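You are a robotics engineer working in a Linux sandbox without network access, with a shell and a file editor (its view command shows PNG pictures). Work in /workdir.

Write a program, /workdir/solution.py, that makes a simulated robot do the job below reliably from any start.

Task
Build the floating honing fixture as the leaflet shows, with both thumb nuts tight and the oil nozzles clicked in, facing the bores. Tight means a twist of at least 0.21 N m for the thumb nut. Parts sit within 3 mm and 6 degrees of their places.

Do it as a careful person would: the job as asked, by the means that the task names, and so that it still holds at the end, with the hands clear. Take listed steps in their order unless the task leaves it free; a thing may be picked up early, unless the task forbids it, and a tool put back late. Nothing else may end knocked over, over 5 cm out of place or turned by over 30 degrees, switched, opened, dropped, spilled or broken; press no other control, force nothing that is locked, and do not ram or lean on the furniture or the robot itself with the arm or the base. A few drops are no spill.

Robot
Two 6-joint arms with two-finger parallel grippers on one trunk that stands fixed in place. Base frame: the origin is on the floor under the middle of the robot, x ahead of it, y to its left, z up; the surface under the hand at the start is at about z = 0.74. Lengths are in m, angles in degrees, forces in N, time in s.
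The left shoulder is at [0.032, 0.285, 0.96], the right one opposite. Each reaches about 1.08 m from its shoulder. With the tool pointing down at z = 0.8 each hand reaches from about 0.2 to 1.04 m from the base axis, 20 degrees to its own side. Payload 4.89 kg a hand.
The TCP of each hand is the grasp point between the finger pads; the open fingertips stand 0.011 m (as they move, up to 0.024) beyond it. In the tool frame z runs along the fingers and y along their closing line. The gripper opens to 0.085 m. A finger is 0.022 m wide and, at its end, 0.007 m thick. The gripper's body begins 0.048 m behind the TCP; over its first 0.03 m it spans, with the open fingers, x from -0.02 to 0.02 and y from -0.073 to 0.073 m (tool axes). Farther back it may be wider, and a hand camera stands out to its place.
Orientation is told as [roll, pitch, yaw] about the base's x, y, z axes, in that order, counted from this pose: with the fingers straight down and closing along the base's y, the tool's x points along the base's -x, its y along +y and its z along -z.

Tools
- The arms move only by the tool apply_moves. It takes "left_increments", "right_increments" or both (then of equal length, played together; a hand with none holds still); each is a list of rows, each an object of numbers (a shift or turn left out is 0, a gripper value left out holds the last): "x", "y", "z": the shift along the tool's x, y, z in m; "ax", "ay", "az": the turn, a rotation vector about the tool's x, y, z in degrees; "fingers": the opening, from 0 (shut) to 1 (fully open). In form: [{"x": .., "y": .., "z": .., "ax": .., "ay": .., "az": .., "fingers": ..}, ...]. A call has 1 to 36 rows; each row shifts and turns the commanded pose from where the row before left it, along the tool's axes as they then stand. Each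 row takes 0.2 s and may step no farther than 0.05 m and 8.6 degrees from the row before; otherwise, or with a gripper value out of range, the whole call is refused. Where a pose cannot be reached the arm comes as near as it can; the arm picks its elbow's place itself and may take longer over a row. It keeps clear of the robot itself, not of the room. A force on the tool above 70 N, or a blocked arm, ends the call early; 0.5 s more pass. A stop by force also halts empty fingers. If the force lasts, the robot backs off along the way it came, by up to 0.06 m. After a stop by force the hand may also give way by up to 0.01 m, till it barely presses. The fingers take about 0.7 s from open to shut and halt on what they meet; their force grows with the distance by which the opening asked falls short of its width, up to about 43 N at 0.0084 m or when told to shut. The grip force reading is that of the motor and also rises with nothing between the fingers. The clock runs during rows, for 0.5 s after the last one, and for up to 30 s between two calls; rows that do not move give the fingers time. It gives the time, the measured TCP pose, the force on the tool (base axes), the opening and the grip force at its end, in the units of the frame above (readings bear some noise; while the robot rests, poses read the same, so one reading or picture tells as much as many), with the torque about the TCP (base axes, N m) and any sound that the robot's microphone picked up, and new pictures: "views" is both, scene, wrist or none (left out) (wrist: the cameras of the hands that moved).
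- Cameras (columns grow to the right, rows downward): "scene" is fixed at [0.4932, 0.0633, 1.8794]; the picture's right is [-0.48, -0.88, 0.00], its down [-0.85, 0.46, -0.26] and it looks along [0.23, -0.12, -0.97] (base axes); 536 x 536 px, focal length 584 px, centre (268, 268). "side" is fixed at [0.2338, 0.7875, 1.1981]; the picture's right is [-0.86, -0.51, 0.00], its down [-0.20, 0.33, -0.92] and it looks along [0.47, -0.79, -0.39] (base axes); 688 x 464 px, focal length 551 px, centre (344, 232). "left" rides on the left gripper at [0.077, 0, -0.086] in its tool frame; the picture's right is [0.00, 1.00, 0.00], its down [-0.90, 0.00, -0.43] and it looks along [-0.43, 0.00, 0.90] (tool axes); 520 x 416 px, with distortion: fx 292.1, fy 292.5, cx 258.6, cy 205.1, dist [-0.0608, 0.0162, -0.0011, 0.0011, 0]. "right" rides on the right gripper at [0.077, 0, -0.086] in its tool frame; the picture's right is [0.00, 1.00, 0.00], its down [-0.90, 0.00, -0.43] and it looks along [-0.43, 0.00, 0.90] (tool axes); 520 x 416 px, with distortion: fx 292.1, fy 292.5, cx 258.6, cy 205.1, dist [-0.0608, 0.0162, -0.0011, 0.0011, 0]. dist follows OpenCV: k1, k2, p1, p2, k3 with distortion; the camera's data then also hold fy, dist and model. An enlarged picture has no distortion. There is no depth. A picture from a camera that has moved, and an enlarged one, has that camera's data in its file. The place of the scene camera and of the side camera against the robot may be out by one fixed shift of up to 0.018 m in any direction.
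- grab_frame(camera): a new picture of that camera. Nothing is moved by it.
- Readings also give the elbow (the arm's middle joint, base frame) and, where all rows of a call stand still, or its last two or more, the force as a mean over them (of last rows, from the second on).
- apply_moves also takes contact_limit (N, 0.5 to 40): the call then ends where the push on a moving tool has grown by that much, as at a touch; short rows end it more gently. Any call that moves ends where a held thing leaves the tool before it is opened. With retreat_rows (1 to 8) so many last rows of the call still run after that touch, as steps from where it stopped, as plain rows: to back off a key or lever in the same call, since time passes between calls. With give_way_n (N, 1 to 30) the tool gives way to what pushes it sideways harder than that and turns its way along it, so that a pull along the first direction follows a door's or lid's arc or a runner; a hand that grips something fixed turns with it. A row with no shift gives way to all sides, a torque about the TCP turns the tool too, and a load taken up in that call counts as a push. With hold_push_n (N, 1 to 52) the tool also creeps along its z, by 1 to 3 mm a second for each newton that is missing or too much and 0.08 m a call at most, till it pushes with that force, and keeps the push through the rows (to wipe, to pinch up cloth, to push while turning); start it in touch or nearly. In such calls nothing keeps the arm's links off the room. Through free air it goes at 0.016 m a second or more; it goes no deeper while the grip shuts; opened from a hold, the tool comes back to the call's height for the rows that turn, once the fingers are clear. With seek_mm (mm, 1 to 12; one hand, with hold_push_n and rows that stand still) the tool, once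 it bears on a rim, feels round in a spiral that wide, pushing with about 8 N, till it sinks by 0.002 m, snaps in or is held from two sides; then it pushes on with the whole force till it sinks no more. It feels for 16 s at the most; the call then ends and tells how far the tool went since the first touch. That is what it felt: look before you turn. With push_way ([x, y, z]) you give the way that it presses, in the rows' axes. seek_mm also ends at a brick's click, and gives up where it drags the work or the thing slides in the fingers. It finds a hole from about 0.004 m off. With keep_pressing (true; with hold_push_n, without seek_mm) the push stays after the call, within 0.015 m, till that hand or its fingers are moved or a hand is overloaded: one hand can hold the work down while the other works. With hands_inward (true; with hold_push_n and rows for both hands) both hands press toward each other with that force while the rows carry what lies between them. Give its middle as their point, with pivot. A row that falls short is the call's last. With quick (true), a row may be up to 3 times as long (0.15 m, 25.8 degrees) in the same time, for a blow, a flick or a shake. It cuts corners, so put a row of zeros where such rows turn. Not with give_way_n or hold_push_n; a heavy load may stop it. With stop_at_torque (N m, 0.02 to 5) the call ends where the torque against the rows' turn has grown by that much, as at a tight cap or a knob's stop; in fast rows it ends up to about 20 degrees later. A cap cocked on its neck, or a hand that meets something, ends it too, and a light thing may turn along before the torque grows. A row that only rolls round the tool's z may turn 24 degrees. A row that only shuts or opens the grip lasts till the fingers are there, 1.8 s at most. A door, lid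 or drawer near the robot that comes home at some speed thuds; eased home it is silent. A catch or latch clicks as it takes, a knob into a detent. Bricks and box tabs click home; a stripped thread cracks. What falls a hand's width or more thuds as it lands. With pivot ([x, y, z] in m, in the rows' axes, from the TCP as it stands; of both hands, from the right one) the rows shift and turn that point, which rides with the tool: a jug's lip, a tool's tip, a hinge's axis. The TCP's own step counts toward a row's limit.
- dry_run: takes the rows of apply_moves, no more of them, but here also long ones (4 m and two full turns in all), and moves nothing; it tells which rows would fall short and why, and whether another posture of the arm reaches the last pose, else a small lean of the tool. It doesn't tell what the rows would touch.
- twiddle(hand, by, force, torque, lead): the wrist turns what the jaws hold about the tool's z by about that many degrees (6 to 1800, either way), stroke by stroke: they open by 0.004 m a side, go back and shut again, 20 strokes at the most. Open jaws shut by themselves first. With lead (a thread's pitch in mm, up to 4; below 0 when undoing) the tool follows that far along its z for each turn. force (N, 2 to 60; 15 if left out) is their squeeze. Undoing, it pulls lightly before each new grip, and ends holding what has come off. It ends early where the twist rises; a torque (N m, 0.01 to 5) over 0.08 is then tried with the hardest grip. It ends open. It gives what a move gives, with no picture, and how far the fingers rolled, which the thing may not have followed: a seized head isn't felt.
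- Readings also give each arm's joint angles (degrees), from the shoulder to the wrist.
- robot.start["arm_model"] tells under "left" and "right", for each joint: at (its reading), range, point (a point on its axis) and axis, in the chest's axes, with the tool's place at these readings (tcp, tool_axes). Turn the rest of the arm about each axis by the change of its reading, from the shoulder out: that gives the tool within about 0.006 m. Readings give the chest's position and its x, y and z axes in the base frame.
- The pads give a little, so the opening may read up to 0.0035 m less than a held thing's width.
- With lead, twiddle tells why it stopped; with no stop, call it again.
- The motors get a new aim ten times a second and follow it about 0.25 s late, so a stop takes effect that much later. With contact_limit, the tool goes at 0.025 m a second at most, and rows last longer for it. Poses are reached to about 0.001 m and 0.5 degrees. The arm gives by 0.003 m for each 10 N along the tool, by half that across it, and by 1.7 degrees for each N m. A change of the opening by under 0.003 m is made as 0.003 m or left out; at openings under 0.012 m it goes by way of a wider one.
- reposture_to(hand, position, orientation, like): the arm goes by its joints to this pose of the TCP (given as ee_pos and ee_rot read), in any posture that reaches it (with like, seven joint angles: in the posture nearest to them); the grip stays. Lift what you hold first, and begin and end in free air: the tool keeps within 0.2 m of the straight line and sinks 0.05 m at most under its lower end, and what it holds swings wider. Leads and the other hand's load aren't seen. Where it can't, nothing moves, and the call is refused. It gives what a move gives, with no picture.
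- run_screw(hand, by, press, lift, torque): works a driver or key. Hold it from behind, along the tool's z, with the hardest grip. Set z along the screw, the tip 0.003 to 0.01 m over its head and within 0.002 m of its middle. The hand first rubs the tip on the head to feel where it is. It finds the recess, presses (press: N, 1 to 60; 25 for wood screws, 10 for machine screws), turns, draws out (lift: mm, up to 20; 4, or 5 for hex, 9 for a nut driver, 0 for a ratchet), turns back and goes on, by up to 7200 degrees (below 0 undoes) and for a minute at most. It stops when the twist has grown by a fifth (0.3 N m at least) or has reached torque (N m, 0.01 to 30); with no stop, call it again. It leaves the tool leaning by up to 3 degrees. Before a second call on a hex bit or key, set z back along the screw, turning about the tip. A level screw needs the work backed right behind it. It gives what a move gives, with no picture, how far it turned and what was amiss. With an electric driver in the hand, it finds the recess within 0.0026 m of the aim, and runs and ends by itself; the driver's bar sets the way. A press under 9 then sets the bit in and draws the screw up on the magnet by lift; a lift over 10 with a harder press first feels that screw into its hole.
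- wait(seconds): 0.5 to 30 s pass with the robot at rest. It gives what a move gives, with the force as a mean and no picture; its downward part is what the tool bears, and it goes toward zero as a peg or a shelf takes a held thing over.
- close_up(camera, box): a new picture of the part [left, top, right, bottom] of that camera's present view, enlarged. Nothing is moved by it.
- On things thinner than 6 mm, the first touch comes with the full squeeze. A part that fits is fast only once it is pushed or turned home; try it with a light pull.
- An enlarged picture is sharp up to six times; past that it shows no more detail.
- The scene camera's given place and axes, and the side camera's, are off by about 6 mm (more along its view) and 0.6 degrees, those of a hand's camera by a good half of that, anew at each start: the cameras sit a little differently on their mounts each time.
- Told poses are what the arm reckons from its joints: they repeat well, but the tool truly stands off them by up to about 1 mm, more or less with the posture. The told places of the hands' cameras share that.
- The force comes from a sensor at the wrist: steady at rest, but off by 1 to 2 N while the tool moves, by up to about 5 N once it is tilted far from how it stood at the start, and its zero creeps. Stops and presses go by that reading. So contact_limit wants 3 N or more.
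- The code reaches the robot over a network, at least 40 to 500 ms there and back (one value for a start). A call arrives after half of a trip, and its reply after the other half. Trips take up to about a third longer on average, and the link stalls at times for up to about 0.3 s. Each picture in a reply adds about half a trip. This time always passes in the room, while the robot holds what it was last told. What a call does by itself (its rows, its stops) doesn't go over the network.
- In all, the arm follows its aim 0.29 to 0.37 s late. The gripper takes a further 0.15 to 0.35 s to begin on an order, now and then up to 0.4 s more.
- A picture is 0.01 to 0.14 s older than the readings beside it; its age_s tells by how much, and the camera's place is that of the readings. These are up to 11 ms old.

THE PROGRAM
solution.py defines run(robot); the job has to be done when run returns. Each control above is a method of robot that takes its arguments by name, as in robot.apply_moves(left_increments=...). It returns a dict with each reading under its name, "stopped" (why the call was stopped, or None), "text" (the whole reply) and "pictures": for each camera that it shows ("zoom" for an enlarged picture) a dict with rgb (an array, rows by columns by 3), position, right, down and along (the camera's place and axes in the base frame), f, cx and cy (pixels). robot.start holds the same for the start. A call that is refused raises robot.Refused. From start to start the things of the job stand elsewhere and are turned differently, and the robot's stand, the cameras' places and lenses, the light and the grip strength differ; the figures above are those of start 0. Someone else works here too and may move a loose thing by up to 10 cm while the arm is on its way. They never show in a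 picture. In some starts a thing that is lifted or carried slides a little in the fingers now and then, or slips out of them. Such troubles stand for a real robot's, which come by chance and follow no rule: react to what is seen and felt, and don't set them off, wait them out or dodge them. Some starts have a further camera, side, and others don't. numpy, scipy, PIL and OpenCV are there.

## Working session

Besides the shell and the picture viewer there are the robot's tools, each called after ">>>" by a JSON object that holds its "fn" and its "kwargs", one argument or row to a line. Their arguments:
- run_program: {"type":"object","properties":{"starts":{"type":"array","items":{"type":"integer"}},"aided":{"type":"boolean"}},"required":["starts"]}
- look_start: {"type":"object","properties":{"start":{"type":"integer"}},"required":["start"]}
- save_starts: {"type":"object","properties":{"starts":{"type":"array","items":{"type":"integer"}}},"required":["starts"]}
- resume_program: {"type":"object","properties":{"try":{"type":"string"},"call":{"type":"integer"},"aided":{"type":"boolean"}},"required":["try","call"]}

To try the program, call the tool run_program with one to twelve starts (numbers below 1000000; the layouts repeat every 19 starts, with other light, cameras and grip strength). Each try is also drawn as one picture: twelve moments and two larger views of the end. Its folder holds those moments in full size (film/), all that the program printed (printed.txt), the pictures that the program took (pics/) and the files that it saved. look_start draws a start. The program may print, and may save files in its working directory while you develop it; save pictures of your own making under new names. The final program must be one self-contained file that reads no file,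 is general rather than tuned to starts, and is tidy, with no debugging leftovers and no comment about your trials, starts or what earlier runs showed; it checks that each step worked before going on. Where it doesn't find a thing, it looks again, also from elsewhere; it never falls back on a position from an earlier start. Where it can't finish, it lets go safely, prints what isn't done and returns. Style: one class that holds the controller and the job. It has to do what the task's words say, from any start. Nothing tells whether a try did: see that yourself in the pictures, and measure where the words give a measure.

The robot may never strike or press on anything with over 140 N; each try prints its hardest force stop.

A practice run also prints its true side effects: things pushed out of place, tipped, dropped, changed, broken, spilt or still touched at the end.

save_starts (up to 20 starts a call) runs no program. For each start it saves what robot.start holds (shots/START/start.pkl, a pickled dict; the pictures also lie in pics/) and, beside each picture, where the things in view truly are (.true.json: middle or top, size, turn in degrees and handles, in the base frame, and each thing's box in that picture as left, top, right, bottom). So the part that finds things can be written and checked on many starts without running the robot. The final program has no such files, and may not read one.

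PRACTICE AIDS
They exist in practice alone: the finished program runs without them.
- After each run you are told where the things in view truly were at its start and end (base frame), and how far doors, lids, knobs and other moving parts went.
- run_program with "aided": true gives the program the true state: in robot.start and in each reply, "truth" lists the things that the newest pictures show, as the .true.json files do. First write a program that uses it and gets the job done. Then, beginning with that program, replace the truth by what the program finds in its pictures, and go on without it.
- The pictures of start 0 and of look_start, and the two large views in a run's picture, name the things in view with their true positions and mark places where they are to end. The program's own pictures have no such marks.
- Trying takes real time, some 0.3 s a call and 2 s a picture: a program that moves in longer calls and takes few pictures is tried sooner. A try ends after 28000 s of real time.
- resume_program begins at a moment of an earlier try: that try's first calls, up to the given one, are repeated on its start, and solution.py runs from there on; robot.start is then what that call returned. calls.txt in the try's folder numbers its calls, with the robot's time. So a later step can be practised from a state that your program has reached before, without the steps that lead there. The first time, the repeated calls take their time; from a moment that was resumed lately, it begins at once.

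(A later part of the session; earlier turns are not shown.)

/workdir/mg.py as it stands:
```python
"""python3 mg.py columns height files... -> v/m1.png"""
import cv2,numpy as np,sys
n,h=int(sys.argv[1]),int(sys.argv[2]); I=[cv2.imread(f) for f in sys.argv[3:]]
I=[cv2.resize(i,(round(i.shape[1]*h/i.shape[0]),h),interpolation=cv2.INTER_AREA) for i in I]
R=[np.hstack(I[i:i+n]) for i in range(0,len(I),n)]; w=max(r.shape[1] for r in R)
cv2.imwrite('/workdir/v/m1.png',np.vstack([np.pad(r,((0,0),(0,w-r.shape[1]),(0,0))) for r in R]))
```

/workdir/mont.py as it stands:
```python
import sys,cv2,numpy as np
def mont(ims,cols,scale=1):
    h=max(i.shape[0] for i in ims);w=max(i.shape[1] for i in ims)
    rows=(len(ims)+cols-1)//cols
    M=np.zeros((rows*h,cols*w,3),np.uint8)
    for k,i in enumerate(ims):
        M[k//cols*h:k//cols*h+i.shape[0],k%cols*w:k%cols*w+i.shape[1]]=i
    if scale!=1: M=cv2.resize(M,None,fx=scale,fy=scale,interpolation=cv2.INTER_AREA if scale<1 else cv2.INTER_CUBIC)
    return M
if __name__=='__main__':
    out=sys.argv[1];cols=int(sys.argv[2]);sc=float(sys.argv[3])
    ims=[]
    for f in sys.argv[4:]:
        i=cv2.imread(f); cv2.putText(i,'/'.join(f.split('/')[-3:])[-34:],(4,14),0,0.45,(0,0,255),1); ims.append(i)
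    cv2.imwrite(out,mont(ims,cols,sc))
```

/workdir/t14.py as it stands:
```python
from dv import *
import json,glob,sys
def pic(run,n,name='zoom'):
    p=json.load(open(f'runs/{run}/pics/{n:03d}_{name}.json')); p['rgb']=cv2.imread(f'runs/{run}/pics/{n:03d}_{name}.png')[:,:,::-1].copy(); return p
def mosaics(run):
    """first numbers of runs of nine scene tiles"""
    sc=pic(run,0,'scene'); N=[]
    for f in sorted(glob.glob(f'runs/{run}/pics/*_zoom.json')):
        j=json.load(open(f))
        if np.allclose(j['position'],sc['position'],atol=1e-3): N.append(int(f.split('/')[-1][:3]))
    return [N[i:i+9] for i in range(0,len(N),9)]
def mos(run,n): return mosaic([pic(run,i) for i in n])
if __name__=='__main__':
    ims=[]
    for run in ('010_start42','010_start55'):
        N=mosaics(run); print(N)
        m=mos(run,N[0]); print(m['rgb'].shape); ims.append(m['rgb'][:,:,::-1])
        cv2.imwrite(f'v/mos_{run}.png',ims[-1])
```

```bash
cd /workdir && ls runs/014_start63/d*nozzle*.jpg runs/014_start58/d*nozzle*.jpg; grep -n -i "nozzle\|~" runs/014_start63/log.txt | grep -v twiddle | cut -c1-230 | sed -n 1,110p
```

```text
runs/014_start58/d0374_see_nozzle.jpg
runs/014_start58/d0380_hold_nozzle.jpg
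runs/014_start58/d0383_hold_nozzle.jpg
runs/014_start58/d0394_hold_nozzle.jpg
runs/014_start58/d0430_see_nozzle.jpg
runs/014_start58/d0436_hold_nozzle.jpg
runs/014_start58/d0439_hold_nozzle.jpg
runs/014_start58/d0450_hold_nozzle.jpg
runs/014_start58/d0460_seat_nozzle.jpg
runs/014_start58/d0463_see_nozzle.jpg
runs/014_start58/d0469_hold_nozzle.jpg
runs/014_start58/d0474_hold_nozzle.jpg
runs/014_start58/d0485_hold_nozzle.jpg
runs/014_start58/d0519_see_nozzle.jpg
runs/014_start58/d0525_hold_nozzle.jpg
runs/014_start58/d0528_hold_nozzle.jpg
runs/014_start58/d0539_hold_nozzle.jpg
runs/014_start58/d0553_seat_nozzle.jpg
runs/014_start63/d0435_see_nozzle.jpg
runs/014_start63/d0441_hold_nozzle.jpg
runs/014_start63/d0445_hold_nozzle.jpg
runs/014_start63/d0456_hold_nozzle.jpg
runs/014_start63/d0467_seat_nozzle.jpg
runs/014_start63/d0472_see_nozzle.jpg
runs/014_start63/d0478_hold_nozzle.jpg
runs/014_start63/d0481_hold_nozzle.jpg
runs/014_start63/d0492_hold_nozzle.jpg
runs/014_start63/d0528_see_nozzle.jpg
runs/014_start63/d0534_hold_nozzle.jpg
runs/014_start63/d0537_hold_nozzle.jpg
runs/014_start63/d0548_hold_nozzle.jpg
runs/014_start63/d0582_see_nozzle.jpg
runs/014_start63/d0588_hold_nozzle.jpg
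runs/014_start63/d0603_see_nozzle.jpg
runs/014_start63/d0609_hold_nozzle.jpg
runs/014_start63/d0612_hold_nozzle.jpg
runs/014_start63/d0625_hold_nozzle.jpg
runs/014_start63/d0660_see_nozzle.jpg
runs/014_start63/d0666_hold_nozzle.jpg
runs/014_start63/d0669_hold_nozzle.jpg
runs/014_start63/d0680_hold_nozzle.jpg
runs/014_start63/d0703_see_nozzle.jpg
runs/014_start63/d0709_hold_nozzle.jpg
runs/014_start63/d0712_hold_nozzle.jpg
runs/014_start63/d0723_hold_nozzle.jpg
runs/014_start63/d0758_see_nozzle.jpg
runs/014_start63/d0771_see_nozzle.jpg
runs/014_start63/d0777_hold_nozzle.jpg
runs/014_start63/d0780_hold_nozzle.jpg
runs/014_start63/d0791_hold_nozzle.jpg
29:[132 267s] survey [('bridge', 549, 199, 751, 1.0), ('nozzle', 928, -140, 745, 0.0), ('nozzle', 862, -356, 745, 0.0), ('float ring', 826, 251, 748, 1.0), ('float ring', 690, 129, 749, 1.0), ('nest', 860, 370, 749, 1.0), ('nest',
58:[222 416s] survey [('bridge', 549, 199, 751, 1.0), ('nozzle', 928, -140, 745, 0.0), ('nozzle', 862, -356, 745, 0.0), ('nest', 711, 39, 749, 1.0), ('nest', 860, 370, 749, 1.0), ('bushing', 648, -260, 749, 1.0), ('bushing', 745, 
71:[251 475s]   ~ apply_moves {} [0.8611, 0.3696, 0.7874] F [0.1, -0.9, 0.5] T [0.12, 0.01, -0.02] op 0.0409 stopped in row 2 (left hand): the held thing left the tool; the commanded pose is now the measured one
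73:[263 485s] survey [('bridge', 549, 199, 751, 1.0), ('nozzle', 928, -140, 745, 0.0), ('nozzle', 862, -356, 745, 0.0), ('nest', 860, 370, 749, 1.0), ('bushing', 745, -261, 749, 1.0), ('bushing', 648, -260, 749, 1.0), ('thumb nut'
129:[402 761s]   ~ apply_moves {'hold_push_n': 5} [0.8604, 0.1448, 0.8547] F [6.7, 3.2, 4.5] T [0.21, 0.08, 0.01] op 0.0316 
142:[426 984s]   ~ apply_moves {'hold_push_n': 5} [0.8595, -0.0412, 0.8529] F [0.6, 0.0, 3.6] T [-0.16, 0.14, 0.03] op 0.0316 
149:[435 1176s] inspect right nozzle [ 854.3 -308.   745.9] tilt89.1 yaw-4.4 moved [0.1 1.1 0.2] sup=0.84 col=0.99 sig=0.92 mer=0.84
150:[435 1176s] GRASP right nozzle ('stem', 0, 38, 0, 0) cost 0.2 open 28
152:[441 1188s] hold nozzle shift [-0.5 -0.4  1.4] [-2.3 -1.  -0.4] sup=0.85 col=0.97 sig=0.82 mer=0.84
153:[445 1202s] hold nozzle shift [ 2.8  1.2 -2.5] [3.  1.3 0.1] sup=0.78 col=0.98 sig=0.72 mer=0.77
155:[456 1227s] hold nozzle shift [-0.6  0.1  0.1] [-0.2 -0.   0.3] sup=0.87 col=0.95 sig=0.86 mer=0.84
157:[460 1234s] IN nozzle off [ 0.2 -0.1  4.5] cost 0.7 [906.   87.4 843.2] tilt10.0 yaw-179.7 F [1.4, -0.3, 0.2]
158:[461 1236s]   ~ apply_moves {'hold_push_n': 14} [0.908, 0.087, 0.847] F [-0.2, 0.9, 13.2] T [0.02, 0.17, -0.04] op 0.0161 
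159:[462 1239s]   ~ apply_moves {'hold_push_n': 19} [0.9098, 0.087, 0.8424] F [-2.0, 1.0, 18.4] T [0.13, 0.13, 0.01] op 0.0161 heard: snap
160:[467 1246s] SEAT left nozzle [-4.7 -0.3 -0.1] tilt0.9 yaw-1.0 sup=0.78 col=0.98 sig=0.80 mer=0.77
162:[472 1262s] inspect right nozzle [ 880.9 -138.   745.9] tilt89.1 yaw74.3 moved [0.1 0.5 0. ] sup=0.80 col=0.99 sig=0.92 mer=0.80
163:[472 1262s] GRASP right nozzle ('stem', 0, 38, 0, 0) cost 1.4 open 28
165:[478 1272s] hold nozzle shift [-0.7 -0.9  0.6] [-1.8 -0.4 -0.4] sup=0.86 col=0.99 sig=0.77 mer=0.85
166:[481 1283s] hold nozzle shift [ 3.1  1.7 -2.5] [2.8 2.2 0.3] sup=0.81 col=0.98 sig=0.73 mer=0.80
168:[492 1308s] hold nozzle shift [-10.2  -0.3   6.8] [-0.1 -9.7 -1.9] sup=0.67 col=0.93 sig=0.86 mer=0.64
170:[497 1315s] IN nozzle off [ 0.3 -0.6  5.2] cost 3.4 [910.   13.3 848.3] tilt10.5 yaw178.1 F [1.7, -0.3, 1.0]
171:[498 1318s]   ~ apply_moves {'hold_push_n': 14} [0.9129, 0.0126, 0.8528] F [3.0, -0.6, 14.8] T [0.08, 0.28, -0.01] op 0.0161 
172:[499 1320s]   ~ apply_moves {'hold_push_n': 19} [0.9149, 0.0128, 0.8515] F [4.0, -1.1, 19.2] T [-0.02, 0.05, -0.01] op 0.0161 
173:[500 1323s]   ~ apply_moves {'hold_push_n': 24} [0.917, 0.0126, 0.8453] F [5.7, -1.8, 21.3] T [0.03, 0.1, 0.03] op 0.0155 
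174:[501 1326s]   ~ apply_moves {'hold_push_n': 30} [0.92, 0.0124, 0.8261] F [6.5, -1.4, 19.0] T [0.0, 0.17, 0.0] op 0.0152 
175:[502 1328s]   ~ apply_moves {'hold_push_n': 37} [0.9298, 0.0141, 0.7862] F [18.6, -1.2, 13.9] T [-0.08, 0.43, 0.02] op 0.0133 
176:[503 1331s]   ~ apply_moves {'hold_push_n': 44} [0.9299, 0.0143, 0.7847] F [-0.9, 4.4, 42.5] T [0.03, 0.74, 0.01] op 0.0133 
177:[504 1333s]   ~ apply_moves {'hold_push_n': 51} [0.9299, 0.0143, 0.7847] F [-7.2, 6.6, 50.6] T [0.03, 0.84, -0.02] op 0.0133 
178:[505 1336s]   ~ apply_moves {'hold_push_n': 51} [0.9299, 0.0143, 0.7847] F [-7.1, 6.7, 50.8] T [0.04, 0.87, -0.01] op 0.0133 
179:[505 1336s] !!! the nozzle does not click in
180:[514 1358s] ASIDE nozzle [745.4 -45.2 745.9] tilt89.1 yaw-175.7
181:[525 1365s] survey [('nozzle', 762, 2, 747, 0.1)]
183:[528 1379s] inspect left nozzle [725.6 -26.9 745.9] tilt89.1 yaw-38.2 moved [0.2 1.4 0.8] sup=0.69 col=0.99 sig=0.91 mer=0.69
184:[528 1379s] GRASP left nozzle ('stem', 0, 38, 0, 0) cost 0.2 open 28
186:[534 1390s] hold nozzle shift [-0.6  0.2  0.9] [ 3.  -0.3  0.3] sup=0.76 col=0.99 sig=0.81 mer=0.75
187:[537 1402s] hold nozzle shift [-1.   0.4 -1. ] [-4.   0.3 -0.1] sup=0.88 col=0.96 sig=0.77 mer=0.85
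189:[548 1427s] hold nozzle shift [-9.9 -1.3 12.4] [ 0.2 -7.8 -0.5] sup=0.70 col=0.95 sig=0.81 mer=0.67
191:[552 1434s] IN nozzle off [ 0.5 -0.6  2.1] cost 5.4 [906.1  13.9 855.3] tilt12.3 yaw179.6 F [0.2, 0.9, 1.1]
192:[553 1436s]   ~ apply_moves {'hold_push_n': 14} [0.909, 0.0136, 0.8571] F [0.8, 0.3, 13.7] T [-0.1, 0.01, -0.01] op 0.0161 
193:[554 1439s]   ~ apply_moves {'hold_push_n': 19} [0.9115, 0.0136, 0.8564] F [2.6, 0.6, 19.5] T [-0.15, -0.08, -0.01] op 0.0161 
194:[555 1441s]   ~ apply_moves {'hold_push_n': 24} [0.9131, 0.0135, 0.8514] F [4.3, 0.4, 22.3] T [-0.1, -0.14, -0.01] op 0.0161 
195:[556 1444s]   ~ apply_moves {'hold_push_n': 30} [0.9163, 0.0132, 0.8316] F [5.0, 0.9, 14.8] T [-0.15, -0.09, -0.03] op 0.0155 
196:[557 1446s]   ~ apply_moves {'hold_push_n': 37} [0.9252, 0.0114, 0.7883] F [7.6, -0.3, 9.2] T [0.0, 0.02, 0.01] op 0.0136 
197:[558 1449s]   ~ apply_moves {'hold_push_n': 44} [0.9258, 0.0116, 0.7853] F [-14.0, -6.4, 40.3] T [-0.17, 0.62, 0.05] op 0.0136 
198:[559 1451s]   ~ apply_moves {'hold_push_n': 51} [0.9258, 0.0116, 0.7853] F [-18.6, -7.4, 47.7] T [-0.28, 0.79, 0.02] op 0.0136 
199:[560 1454s]   ~ apply_moves {'hold_push_n': 51} [0.9258, 0.0116, 0.7853] F [-18.5, -7.5, 47.6] T [-0.25, 0.79, 0.02] op 0.0136 
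200:[560 1454s] !!! the nozzle does not click in
201:[569 1475s] ASIDE nozzle [746.3 -11.3 745.9] tilt89.1 yaw-145.4
202:[580 1482s] survey [('nozzle', 743, 7, 746, 0.1)]
204:[582 1496s] inspect left nozzle [698.6  -6.1 745.9] tilt89.1 yaw-59.5 moved [0.9 0.9 0.8] sup=0.69 col=0.99 sig=0.92 mer=0.69
205:[582 1496s] GRASP left nozzle ('stem', 0, 38, 0, 0) cost 0.2 open 28
207:[588 1506s] hold nozzle shift [-0.2 -0.1  1. ] [ 3.7 -0.2 -0. ] sup=0.76 col=0.98 sig=0.81 mer=0.75
208:[589 1510s]   ~ apply_moves {} [0.6882, 0.0179, 0.8211] F [0.1, -0.6, 0.5] T [0.11, 0.02, -0.04] op 0.0 stopped in row 9 (left hand): the held thing left the tool; the commanded pose is now the measured one
209:[589 1510s] !!! the nozzle has slipped out of the left hand
210:[601 1519s] survey [('nozzle', 684, -12, 747, 0.1)]
212:[603 1532s] inspect left nozzle [637.1  -9.5 745.9] tilt89.1 yaw-79.0 moved [0.8 0.7 1.1] sup=0.73 col=0.99 sig=0.91 mer=0.72
213:[603 1532s] GRASP left nozzle ('stem', 0, 38, 0, 0) cost 0.2 open 28
215:[609 1542s] hold nozzle shift [-0.7 -0.5  1.4] [ 4.2 -0.5 -0.2] sup=0.77 col=0.98 sig=0.80 mer=0.76
216:[612 1553s] hold nozzle shift [-1.1  1.1 -1.1] [-4.5  0.7  0. ] sup=0.89 col=0.96 sig=0.78 mer=0.86
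218:[625 1580s] hold nozzle shift [-8.5 -1.3  9.9] [-0.1 -7.5 -0. ] sup=0.66 col=0.93 sig=0.80 mer=0.63
220:[630 1588s] IN nozzle off [ 0.5 -0.7  4.2] cost 5.3 [907.4  14.2 853.4] tilt12.5 yaw-179.7 F [0.0, 0.5, 1.4]
221:[631 1590s]   ~ apply_moves {'hold_push_n': 14} [0.91, 0.0141, 0.8571] F [1.2, 0.4, 13.1] T [-0.13, -0.03, -0.02] op 0.0161 
222:[632 1593s]   ~ apply_moves {'hold_push_n': 19} [0.9115, 0.0139, 0.8564] F [2.9, 0.6, 18.8] T [-0.15, -0.1, -0.02] op 0.0161 
223:[633 1595s]   ~ apply_moves {'hold_push_n': 24} [0.9134, 0.0139, 0.8512] F [3.6, -0.1, 21.7] T [-0.08, -0.16, 0.0] op 0.0161 
224:[634 1598s]   ~ apply_moves {'hold_push_n': 30} [0.9173, 0.0139, 0.8321] F [4.3, 0.7, 15.4] T [-0.09, -0.15, -0.02] op 0.0155 
225:[635 1600s]   ~ apply_moves {'hold_push_n': 37} [0.9268, 0.0128, 0.7908] F [12.7, 2.0, 11.8] T [-0.02, 0.07, -0.08] op 0.0136 
226:[636 1603s]   ~ apply_moves {'hold_push_n': 44} [0.9273, 0.0127, 0.7855] F [-11.0, -5.6, 41.5] T [-0.21, 0.55, -0.01] op 0.0136 
227:[637 1606s]   ~ apply_moves {'hold_push_n': 51} [0.9273, 0.0127, 0.7854] F [-15.5, -6.8, 49.6] T [-0.28, 0.72, 0.0] op 0.0136 
228:[638 1608s]   ~ apply_moves {'hold_push_n': 51} [0.9273, 0.0127, 0.7854] F [-13.1, -6.7, 49.1] T [-0.25, 0.7, 0.0] op 0.0136 
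229:[638 1608s] !!! the nozzle does not click in
230:[647 1629s] ASIDE nozzle [745.5 -11.  745.9] tilt89.1 yaw-145.5
231:[658 1637s] survey [('nozzle', 762, -38, 746, 0.1)]
233:[660 1650s] inspect left nozzle [717.  -49.6 745.9] tilt89.1 yaw-61.4 moved [0.7 1.3 1.2] sup=0.70 col=0.99 sig=0.92 mer=0.70
234:[660 1650s] GRASP left nozzle ('stem', 0, 38, 0, 0) cost 0.3 open 28
236:[666 1661s] hold nozzle shift [-0.3 -1.1  1.6] [ 5.4 -0.6 -0. ] sup=0.76 col=0.97 sig=0.81 mer=0.75
237:[669 1672s] hold nozzle shift [-0.7  0.8 -1.3] [-6.2  0.6 -0. ] sup=0.86 col=0.97 sig=0.78 mer=0.84
239:[680 1697s] hold nozzle shift [-8.1 -0.7  5.9] [ -0.2 -10.2   0.2] sup=0.69 col=0.92 sig=0.80 mer=0.65
241:[681 1697s] !!! the nozzle cannot be put in as it is held
242:[689 1717s] ASIDE nozzle [746.1  -8.3 745.9] tilt89.1 yaw-141.8
243:[700 1724s] survey [('nozzle', 691, 18, 746, 0.1)]
245:[703 1738s] inspect right nozzle [722.5 -17.4 745.9] tilt89.1 yaw-153.8 moved [0.7 0.3 0.1] sup=0.82 col=0.99 sig=0.92 mer=0.81
246:[703 1738s] GRASP right nozzle ('stem', 0, 38, 0, 0) cost 0.3 open 28
248:[709 1749s] hold nozzle shift [0.1 1.1 0. ] [ 0.7 -0.3  0.2] sup=0.87 col=0.98 sig=0.82 mer=0.86
249:[712 1757s] hold nozzle shift [ 0.9  0.6 -0.8] [-0.1  0.3 -0. ] sup=0.86 col=0.97 sig=0.76 mer=0.85
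251:[723 1782s] hold nozzle shift [-10.1   0.5   7.1] [  0.2 -10.2   1.4] sup=0.62 col=0.92 sig=0.86 mer=0.58
253:[727 1788s] IN nozzle off [-0.5 -0.   5. ] cost 3.4 [907.4  13.6 848.7] tilt10.0 yaw-178.3 F [1.3, 0.0, 0.9]
254:[728 1791s]   ~ apply_moves {'hold_push_n': 14} [0.9092, 0.0144, 0.8532] F [2.2, 0.3, 14.4] T [0.12, 0.24, 0.0] op 0.0161 
255:[729 1793s]   ~ apply_moves {'hold_push_n': 19} [0.9114, 0.0143, 0.8523] F [3.9, 0.2, 18.4] T [0.15, 0.18, -0.03] op 0.0161 
256:[730 1796s]   ~ apply_moves {'hold_push_n': 24} [0.9138, 0.0141, 0.8462] F [5.9, 1.2, 21.2] T [0.14, 0.0, -0.06] op 0.0155 
257:[731 1798s]   ~ apply_moves {'hold_push_n': 30} [0.9173, 0.0147, 0.8261] F [8.1, 1.0, 19.0] T [0.13, 0.23, -0.03] op 0.0152 
258:[732 1801s]   ~ apply_moves {'hold_push_n': 37} [0.9258, 0.0149, 0.7874] F [16.6, -2.5, 13.0] T [0.07, 0.28, 0.07] op 0.0136 
259:[733 1804s]   ~ apply_moves {'hold_push_n': 44} [0.926, 0.0149, 0.7844] F [-0.8, 3.3, 44.8] T [0.29, 0.67, 0.1] op 0.0136 
260:[734 1806s]   ~ apply_moves {'hold_push_n': 51} [0.926, 0.0149, 0.7843] F [-6.1, 5.1, 49.9] T [0.28, 0.75, 0.1] op 0.0136 
261:[735 1809s]   ~ apply_moves {'hold_push_n': 51} [0.9261, 0.0149, 0.7843] F [-6.7, 4.9, 51.4] T [0.32, 0.72, 0.1] op 0.0136 
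262:[735 1809s] !!! the nozzle does not click in
263:[744 1832s] ASIDE nozzle [745.  -45.6 745.9] tilt89.1 yaw-175.3
264:[755 1839s] survey [('nozzle', 775, 16, 746, 0.1)]
266:[758 1853s] inspect left nozzle [745.6 -20.1 745.9] tilt89.1 yaw-26.8 moved [-0.6  1.2  1.3] sup=0.79 col=0.99 sig=0.95 mer=0.78
267:[758 1853s] GRASP left nozzle ('stem', 20, 38, 180, 0) cost 2.0 open 28
269:[769 1876s] ASIDE nozzle [679.2 -35.9 745.9] tilt89.1 yaw-26.9
270:[771 1884s] inspect left nozzle [678.5 -35.5 745.9] tilt89.1 yaw-27.4 moved [-0.7  0.3  0. ] sup=0.68 col=0.99 sig=0.92 mer=0.67
271:[771 1884s] GRASP left nozzle ('stem', 0, 38, 0, 0) cost 0.1 open 28
273:[777 1895s] hold nozzle shift [-0.5  1.   0.8] [ 2.7 -0.2  0.3] sup=0.75 col=0.98 sig=0.81 mer=0.74
274:[780 1908s] hold nozzle shift [-1.6 -0.  -0.9] [-3.7  0.2 -0.3] sup=0.88 col=0.95 sig=0.78 mer=0.85
276:[791 1934s] hold nozzle shift [-8.3 -0.5  9.9] [-0.4 -8.3 -2.1] sup=0.66 col=0.93 sig=0.84 mer=0.63
278:[796 1941s] IN nozzle off [-0.2  0.2  4.1] cost 10.0 [910.1  13.4 852.3] tilt11.6 yaw177.7 F [0.2, 1.4, 1.2]
279:[797 1944s]   ~ apply_moves {'hold_push_n': 14} [0.9127, 0.0131, 0.8558] F [1.4, 0.2, 13.6] T [-0.1, 0.05, -0.01] op 0.0161 
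280:[798 1946s]   ~ apply_moves {'hold_push_n': 19} [0.9142, 0.0134, 0.8542] F [2.8, 0.0, 18.8] T [-0.14, -0.04, -0.01] op 0.0161 
281:[799 1949s]   ~ apply_moves {'hold_push_n': 24} [0.9164, 0.0132, 0.8496] F [3.8, 0.3, 21.4] T [-0.13, -0.08, -0.02] op 0.0155 
282:[800 1952s]   ~ apply_moves {'hold_push_n': 30} [0.9209, 0.0135, 0.836] F [6.2, -0.7, 23.3] T [-0.09, -0.09, 0.0] op 0.0155 
```

```bash
cd /workdir && r=runs/014_start63; python3 mg.py 3 416 $r/d0445_hold_nozzle.jpg $r/d0456_hold_nozzle.jpg $r/d0481_hold_nozzle.jpg $r/d0492_hold_nozzle.jpg $r/d0537_hold_nozzle.jpg $r/d0548_hold_nozzle.jpg; grep -n "nozzle" runs/014_start{58,60,68}/log.txt runs/010*/log.txt | grep "hold\|IN \|SEAT\|!!!" | cut -c10-190
```

```text
start58/log.txt:140:[380 1038s] hold nozzle shift [-0.7 -0.2  1.4] [-2.9 -0.9 -0.2] sup=0.79 col=0.99 sig=0.82 mer=0.78
start58/log.txt:141:[383 1048s] hold nozzle shift [ 1.3 -0.6 -2.2] [ 3.9  0.9 -1.5] sup=0.83 col=0.98 sig=0.72 mer=0.82
start58/log.txt:143:[394 1072s] hold nozzle shift [-1.3  0.2  9.8] [ 0.1 -1.9  0.6] sup=0.64 col=0.95 sig=0.85 mer=0.62
start58/log.txt:145:[399 1078s] IN nozzle off [0.2 0.1 1.7] cost 1.1 [858.  -13.3 853.6] tilt8.1 yaw-179.6 F [-0.8, -1.1, 1.0]
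start58/log.txt:154:[407 1098s] !!! the nozzle does not click in
start58/log.txt:161:[436 1150s] hold nozzle shift [ 0.4 -0.5  0.6] [ 1.3 -0.4  0.4] sup=0.77 col=0.97 sig=0.76 mer=0.76
start58/log.txt:162:[439 1161s] hold nozzle shift [-0.2  0.9 -1. ] [-2.4  0.5 -1.1] sup=0.83 col=0.98 sig=0.72 mer=0.82
start58/log.txt:164:[450 1184s] hold nozzle shift [-1.6 -0.3  0.4] [-0.1 -1.  -0.1] sup=0.81 col=0.98 sig=0.82 mer=0.80
start58/log.txt:166:[453 1189s] IN nozzle off [0.5 0.4 4.7] cost 0.8 [860.8 -86.6 842.8] tilt1.2 yaw180.0 F [-0.5, 0.4, 0.4]
start58/log.txt:169:[460 1200s] SEAT right nozzle [-1.9  0.5 -0.7] tilt0.4 yaw0.2 sup=0.70 col=0.98 sig=0.79 mer=0.69
start58/log.txt:174:[469 1216s] hold nozzle shift [-0.6 -1.6 -0.1] [ 1.4 -0.1 -0.5] sup=0.86 col=0.98 sig=0.74 mer=0.85
start58/log.txt:175:[474 1230s] hold nozzle shift [ 1.6  2.  -1.1] [-1.7  0.1  0.4] sup=0.83 col=0.98 sig=0.75 mer=0.82
start58/log.txt:177:[485 1255s] hold nozzle shift [-1.9 -0.1  7. ] [-0.6 -1.1  0.6] sup=0.72 col=0.93 sig=0.81 mer=0.69
start58/log.txt:179:[488 1260s] IN nozzle off [-0.1 -0.1  3.7] cost 0.8 [855.9 -12.7 851.2] tilt8.8 yaw-179.5 F [-0.6, -0.4, 1.4]
start58/log.txt:188:[496 1279s] !!! the nozzle does not click in
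start58/log.txt:195:[525 1330s] hold nozzle shift [-0.1 -1.5 -0. ] [-0.2  0.1 -0. ] sup=0.79 col=0.98 sig=0.75 mer=0.78
start58/log.txt:196:[528 1339s] hold nozzle shift [-0.2  2.   0.1] [-0.1  0.1  0.1] sup=0.83 col=0.98 sig=0.72 mer=0.82
start58/log.txt:198:[539 1363s] hold nozzle shift [-0.6 -0.4  0.6] [-0.1 -0.1 -0.4] sup=0.81 col=0.98 sig=0.78 mer=0.80
start58/log.txt:200:[544 1370s] IN nozzle off [ 0.5 -0.   6.2] cost 1.9 [860.5 -12.4 843.1] tilt0.1 yaw179.9 F [-0.3, 0.7, -1.2]
start58/log.txt:205:[553 1386s] SEAT right nozzle [-0.9 -0.3 -0.4] tilt1.1 yaw1.4 sup=0.75 col=0.98 sig=0.79 mer=0.74
start60/log.txt:144:[396 1036s] hold nozzle shift [-0.1 -1.5  0.2] [-0.7 -0.2  0.2] sup=0.85 col=0.99 sig=0.79 mer=0.85
start60/log.txt:145:[400 1047s] hold nozzle shift [-0.2  0.7  0. ] [ 0.6  0.1 -0.2] sup=0.84 col=0.98 sig=0.72 mer=0.83
start60/log.txt:147:[411 1069s] hold nozzle shift [-0.4  0.6  0.4] [-0.1 -0.2  0.2] sup=0.83 col=0.98 sig=0.84 mer=0.82
start60/log.txt:149:[414 1073s] IN nozzle off [0.  0.1 6. ] cost 0.3 [859.9 136.8 843.9] tilt0.1 yaw-179.8 F [0.2, 0.0, -0.8]
start60/log.txt:154:[423 1089s] SEAT left nozzle [-1.6  0.1 -0.5] tilt1.0 yaw-0.3 sup=0.76 col=0.98 sig=0.79 mer=0.75
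start60/log.txt:159:[434 1112s] hold nozzle shift [-0.3 -0.5 -0.7] [-1.3 -0.4 -0. ] sup=0.76 col=0.98 sig=0.85 mer=0.74
start60/log.txt:160:[437 1121s] hold nozzle shift [0.3 0.8 1. ] [ 0.7  0.5 -0.2] sup=0.83 col=0.98 sig=0.72 mer=0.82
start60/log.txt:162:[448 1143s] hold nozzle shift [-0.8  0.8  0.3] [-0.3 -0.   0.3] sup=0.85 col=0.98 sig=0.84 mer=0.84
start60/log.txt:164:[452 1148s] IN nozzle off [0.  0.3 6.2] cost 1.0 [860.1  62.8 844.4] tilt0.2 yaw-179.6 F [0.3, -0.4, -1.8]
start60/log.txt:169:[461 1164s] SEAT left nozzle [-3.5  0.1  0.4] tilt0.6 yaw-0.6 sup=0.75 col=0.98 sig=0.78 mer=0.74
start68/log.txt:143:[397 1034s] hold nozzle shift [-0.2 -1.5 -0.3] [-1.4 -0.2  0.6] sup=0.69 col=0.95 sig=0.85 mer=0.67
start68/log.txt:144:[402 1047s] hold nozzle shift [-0.7  1.  -0.8] [ 0.4  0.1 -0. ] sup=0.82 col=0.98 sig=0.71 mer=0.81
start68/log.txt:146:[413 1068s] hold nozzle shift [-1.  -0.3  0.1] [-0.2 -0.1 -0.3] sup=0.81 col=0.98 sig=0.79 mer=0.80
start68/log.txt:148:[418 1074s] IN nozzle off [0.5 0.  4.4] cost 1.3 [858.5  36.9 842.9] tilt0.0 yaw-180.0 F [-0.2, -0.7, -0.1]
start68/log.txt:151:[425 1085s] SEAT left nozzle [-4.3  1.2 -0.7] tilt2.1 yaw-0.2 sup=0.62 col=0.98 sig=0.78 mer=0.61
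start68/log.txt:160:[453 1148s] hold nozzle shift [0. 0. 0.] [0. 0. 0.] sup=0.17 col=0.42 sig=0.94 mer=0.10
start68/log.txt:161:[453 1148s] !!! the nozzle sits askew in the left hand
start68/log.txt:163:[454 1150s] !!! clear the nozzle has slipped out of the left hand
start68/log.txt:169:[474 1179s] hold nozzle shift [-0.9  0.1 -0.1] [-0.6 -0.2 -0. ] sup=0.62 col=0.97 sig=0.94 mer=0.61
start68/log.txt:171:[475 1181s] !!! the nozzle has slipped out of the left hand
start68/log.txt:177:[495 1209s] hold nozzle shift [-0.4  0.6  0.3] [-0.3 -0.  -0.3] sup=0.63 col=0.97 sig=0.94 mer=0.61
start68/log.txt:178:[498 1218s] hold nozzle shift [-0.4 -0.4  0.6] [-0.6  0.  -0.7] sup=0.84 col=0.98 sig=0.71 mer=0.83
start68/log.txt:180:[509 1243s] hold nozzle shift [-2.1 -1.6  0.2] [ 0.2 -0.8 -0. ] sup=0.78 col=0.98 sig=0.79 mer=0.77
start68/log.txt:182:[514 1249s] IN nozzle off [-0.3  0.1  6.3] cost 1.5 [861.1 -37.8 843.2] tilt1.0 yaw179.7 F [-0.6, 1.0, -1.6]
start68/log.txt:187:[523 1264s] SEAT right nozzle [-3.8 -0.1  0. ] tilt0.1 yaw-0.1 sup=0.71 col=0.98 sig=0.79 mer=0.70
start43/log.txt:162:[460 1143s] hold nozzle shift [-0.6  1.7  0.8] [-1.5 -0.6  0.7] sup=0.78 col=0.99 sig=0.77 mer=0.77
start43/log.txt:163:[464 1154s] hold nozzle shift [-0.1 -1.5  0.5] [2.6 0.3 0. ] sup=0.85 col=0.98 sig=0.71 mer=0.84
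start43/log.txt:165:[476 1176s] hold nozzle shift [-0.9  0.2  0.1] [ 0.2 -0.6  0.1] sup=0.86 col=0.98 sig=0.80 mer=0.85
start43/log.txt:167:[479 1180s] IN nozzle off [0.9 0.1 6.4] cost 0.3 [860.2 136.9 843. ] tilt1.0 yaw-180.0 F [0.8, 1.3, 1.3]
start43/log.txt:172:[488 1196s] SEAT left nozzle [-2.7 -0.2 -0.1] tilt0.4 yaw-0.3 sup=0.80 col=0.98 sig=0.78 mer=0.79
start43/log.txt:177:[499 1221s] hold nozzle shift [-0.1  0.7 -0.6] [-0.8 -0.4 -0.2] sup=0.72 col=0.98 sig=0.95 mer=0.71
start43/log.txt:178:[502 1234s] hold nozzle shift [0.6 0.7 1.4] [ 0.2  0.5 -0.3] sup=0.85 col=0.98 sig=0.73 mer=0.84
start43/log.txt:180:[513 1256s] hold nozzle shift [0.1 0.7 0.1] [-0.   0.1  0.1] sup=0.90 col=0.98 sig=0.79 mer=0.89
start43/log.txt:182:[518 1262s] IN nozzle off [-0.2 -0.2  5.1] cost 1.0 [860.9  63.1 842.4] tilt0.1 yaw-179.9 F [0.7, 1.4, -0.4]
start43/log.txt:185:[525 1273s] SEAT left nozzle [-0.5 -0.1 -0.5] tilt0.7 yaw-1.7 sup=0.76 col=0.98 sig=0.79 mer=0.75
```

View /workdir/v/m1.png

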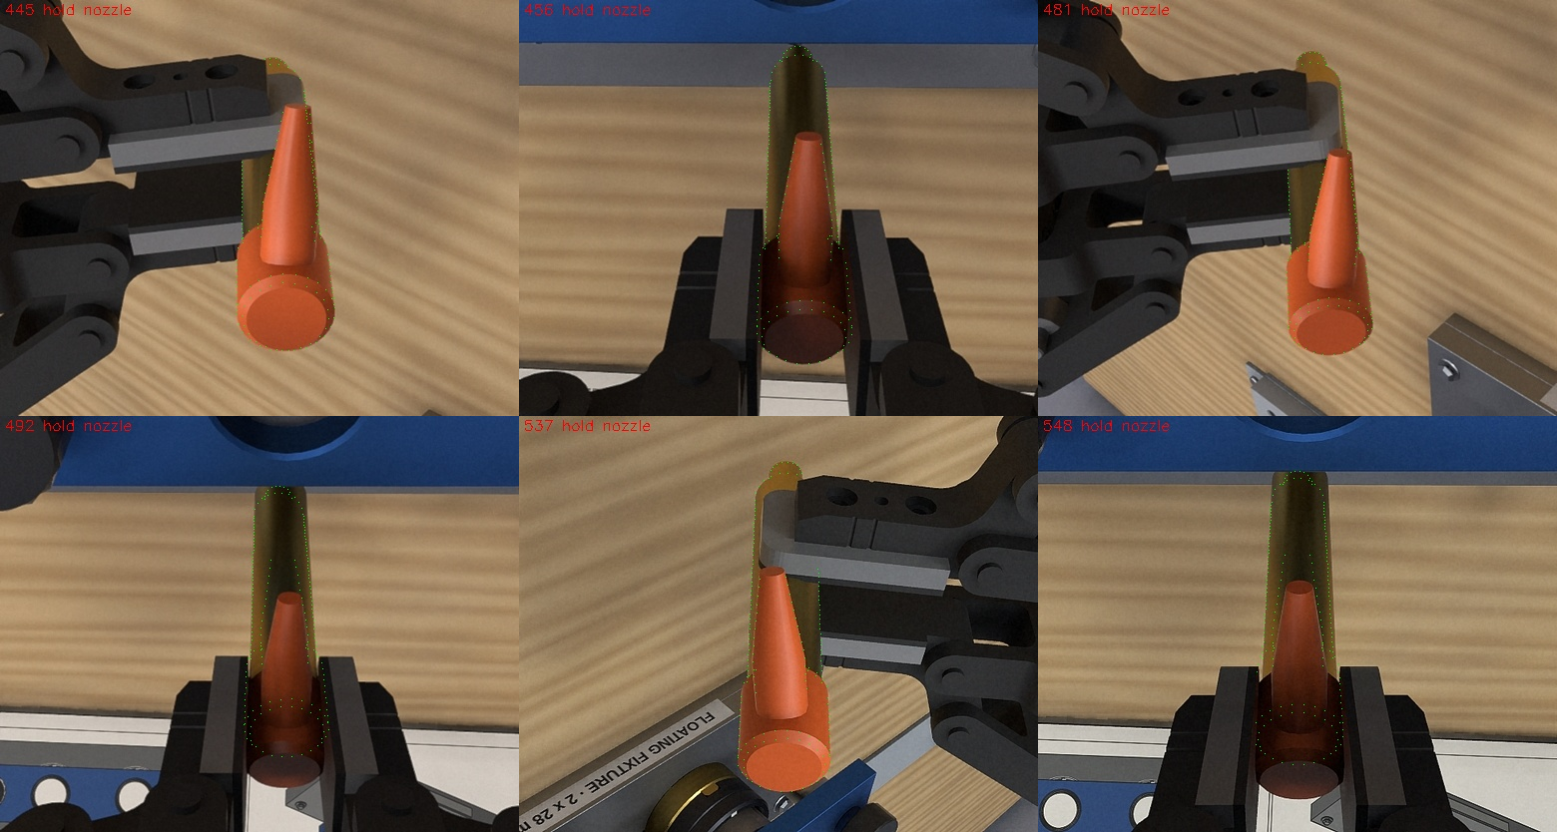

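```bash
cd /workdir && grep -B9 -A3 "missed the thumb" runs/014_start58/log.txt | cut -c1-330; grep -h "snap" runs/0*/log.txt | cut -c1-140; head -5 runs/014_start58/calls.txt; sed -n 335,352p runs/014_start58/calls.txt | cut -c1-250
```

```text
[323 658s]   ~ twiddle {'hand': 'right', 'by': 900, 'torque': 0.3, 'lead': 1.25} [0.81, -0.1421, 0.8498] F [-0.1, 0.4, -0.5] T [-0.07, -0.01, 0.03] op 0.0472 fingers rolled: 900.0 | strokes: 6
[324 724s]   ~ twiddle {'hand': 'right', 'by': 900, 'torque': 0.3, 'lead': 1.25} [0.8102, -0.1412, 0.8464] F [-0.3, 0.2, -0.5] T [-0.06, -0.05, 0.02] op 0.0472 fingers rolled: 900.0 | strokes: 6
[325 762s]   ~ twiddle {'hand': 'right', 'by': 900, 'torque': 0.3, 'lead': 1.25} [0.81, -0.1419, 0.8462] F [0.1, 0.5, -0.4] T [-0.1, 0.01, 0.0] op 0.0472 fingers rolled: 269.0 | strokes: 4 | stopped: the twist at the wrist rose to the torque asked for
[326 775s]   ~ twiddle {'hand': 'right', 'by': 900, 'torque': 0.3, 'lead': 1.25} [0.8101, -0.1419, 0.8462] F [-0.3, 0.3, -0.4] T [-0.08, -0.05, 0.01] op 0.0472 fingers rolled: 0.0 | strokes: 2 | stopped: the twist at the wrist rose to the torque asked for
[328 777s] SEAT right thumb nut [ 0.4  0.  -0.6] tilt1.3 yaw-0.1 sup=0.86 col=0.98 sig=0.80 mer=0.85
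[328 777s] CHECKPOINT 328
[331 782s] inspect right thumb nut [ 638.3 -301.2  739.6] tilt0.0 yaw0.0 moved [ 0.5 -0.1 -0.4] sup=0.82 col=0.98 sig=0.82 mer=0.80
[331 782s] GRASP right thumb nut (0, 7, 0, 0) cost 0.1 open 45.6
[336 792s] closed 44.8 of 31.6 F [-0.3, 0.5, 0.0] 0.0
[336 792s] !!! the right hand has missed the thumb nut
[348 800s] survey [('nozzle', 842, -280, 746, 0.0), ('nozzle', 922, 3, 747, 0.1), ('thumb nut', 683, -250, 750, 1.0)]
[348 800s] CHECKPOINT 348
[350 809s] inspect right thumb nut [ 683.4 -250.4  739.6] tilt0.0 yaw0.0 moved [ 0.6 -0.2 -0.2] sup=0.79 col=0.98 sig=0.83 mer=0.78
[434 1151s]   ~ apply_moves {'hold_push_n': 30} [0.8623, 0.0352, 0.8389] F [-0.2, 4.8, 25.9] T [0.03, 0.06, -0.06] op 0.0156 heard: snap
[483 1190s]   ~ apply_moves {'hold_push_n': 30} [0.862, 0.1371, 0.8346] F [0.7, 1.8, 23.7] T [-0.16, 0.09, 0.03] op 0.0157 heard: snap
[520 1266s]   ~ apply_moves {'hold_push_n': 19} [0.8608, 0.0627, 0.8422] F [0.4, 1.4, 18.5] T [-0.08, 0.18, 0.03] op 0.016 heard: snap
[455 1194s]   ~ apply_moves {'hold_push_n': 19} [0.8617, -0.0865, 0.843] F [-1.4, 0.8, 16.2] T [-0.11, 0.1, 0.03] op 0.016 heard: snap
[548 1380s]   ~ apply_moves {'hold_push_n': 30} [0.8624, -0.0124, 0.8354] F [-0.2, -1.4, 25.2] T [-0.28, -0.02, 0.02] op 0.0156 heard: snap
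[418 1082s]   ~ apply_moves {'hold_push_n': 30} [0.8625, 0.1364, 0.8387] F [-0.6, -0.3, 25.5] T [0.04, 0.04, 0.01] op 0.0156 heard: snap
[456 1158s]   ~ apply_moves {'hold_push_n': 30} [0.8628, 0.0628, 0.8386] F [1.7, -1.1, 21.0] T [-0.1, -0.05, 0.04] op 0.0156 heard: snap
[462 1239s]   ~ apply_moves {'hold_push_n': 19} [0.9098, 0.087, 0.8424] F [-2.0, 1.0, 18.4] T [0.13, 0.13, 0.01] op 0.0161 heard: snap
[420 1079s]   ~ apply_moves {'hold_push_n': 19} [0.8591, 0.0366, 0.843] F [-1.4, 1.3, 16.7] T [0.28, 0.02, 0.01] op 0.0156 heard: snap
[518 1258s]   ~ apply_moves {'hold_push_n': 30} [0.8622, -0.0373, 0.8431] F [-2.2, 0.5, 29.6] T [-0.1, -0.11, 0.02] op 0.016 heard: snap
1 1.1 s apply_moves
2 5.3 s apply_moves
3 6.3 s apply_moves
4 9.3 s apply_moves
5 9.6 s close_up
335 790.0 s apply_moves
336 791.6 s apply_moves
337 794.1 s apply_moves
338 797.9 s apply_moves
339 799.5 s apply_moves
340 799.8 s close_up
341 800.2 s close_up
342 800.5 s close_up
343 800.9 s close_up
344 801.3 s close_up
345 801.7 s close_up
346 802.0 s close_up
347 802.4 s close_up
348 802.8 s close_up
349 808.6 s apply_moves
350 808.8 s close_up
351 810.9 s apply_moves
352 812.2 s apply_moves
```

```bash
cd /workdir && grep -c "~ wait" runs/01*/log.txt; grep -n CHECKPOINT runs/014_start63/log.txt | tail -12; grep -h "heard" runs/0*/log.txt | sed 's/.*heard/heard/' | sort | uniq -c; cat dv.py t15.py | head -60; ls runs/014_start63 | grep -v "^d0\|^ck"
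```

```text
runs/010_start42/log.txt:0
runs/010_start43/log.txt:0
runs/010_start55/log.txt:0
runs/011_start43/log.txt:0
runs/012_start43/log.txt:2
runs/013_start43/log.txt:0
runs/014_start58/log.txt:0
runs/014_start59/log.txt:0
runs/014_start60/log.txt:0
runs/014_start63/log.txt:0
runs/014_start68/log.txt:0
runs/014_start74/log.txt:0
106:[344 649s] CHECKPOINT 344
114:[367 698s] CHECKPOINT 367
122:[386 731s] CHECKPOINT 386
135:[408 946s] CHECKPOINT 408
148:[432 1167s] CHECKPOINT 432
161:[467 1246s] CHECKPOINT 467
182:[525 1365s] CHECKPOINT 525
203:[580 1482s] CHECKPOINT 580
211:[601 1519s] CHECKPOINT 601
232:[658 1637s] CHECKPOINT 658
244:[700 1724s] CHECKPOINT 700
265:[755 1839s] CHECKPOINT 755
      3 heard', '2.28 times; it has an f, cx and cy of its own', 'truth']
      1 heard: pop
     10 heard: snap
      1 heard: thud | stopped in row 11 (left hand): the held thing left the tool; the commanded pose is now the measured one
from main import *
import pickle,time
from mont import mont
np.set_printoptions(precision=2,suppress=True,linewidth=200)
def draw(rgb,view,items,scale=1):
    im=cv2.resize(rgb[:,:,::-1].copy(),None,fx=scale,fy=scale,interpolation=cv2.INTER_CUBIC)
    for shape,pose in items:
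        P,T=visible_edges(shape,pose,view)
        if len(P):
            for u in (project(view,carry(pose,P))+.5)*scale-.5:
                cv2.circle(im,(int(round(u[0])),int(round(u[1]))),0 if scale<2 else 1,(0,255,0),-1)
    return im
def show(r): return f"{r.pose[:3,3]} tilt {angle_between(r.pose[:3,2],Z):.1f} yaw {heading(r.pose[:3,0]):.1f} sup {r.support:.2f} col {r.colour:.2f} sight {r.sight:.2f}"
from t14 import *
from t3 import truth
def world(m):
    w=wood_chroma(m['rgb']); v=view_of(m,told_pose(m),w)
    P=find_plate(v,740)[0].pose
    P=frame((*P[:2,3],760),Z*heading(P[:3,0]))
    fit(SHAPES['plate'],P,[v],[.01]*6,4,mount_slack=[15,15,15,.6,.6,.6])
    plate=Record(kind='plate',pose=P,loose=False)
    return v,[plate]+find_surroundings(v,plate)
if __name__=='__main__':
  for run,s in (('010_start42',42),('010_start55',55)):
    m=mos(run,mosaics(run)[0]); v,T=world(m)
    for t in truth(s):
        if t['name']=='spacer sleeve':
            c=np.array(t['centre'])*1000; c[2]=740
            A=grid(spread(14,2),spread(14,2))+c
            r=search(SHAPES['spacer'],[np.eye(4)],A,v,2.0,[3,3,2,4,4,4],1)[0]
            size=1+2*int(10/pixel_size(v,c)); sh=cv2.blur((v.colours&GREY>0).astype(np.float32),(size,size))
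            print(s,c,show(r),'merit %.2f'%r.merit,[float(pixel_values(sh,project(v,r.pose[None,:3,3]+h*Z),0)[0].round(2)) for h in (21,43)])
calls.txt
film
film.png
log.txt
pics
printed.txt
solution.py
```

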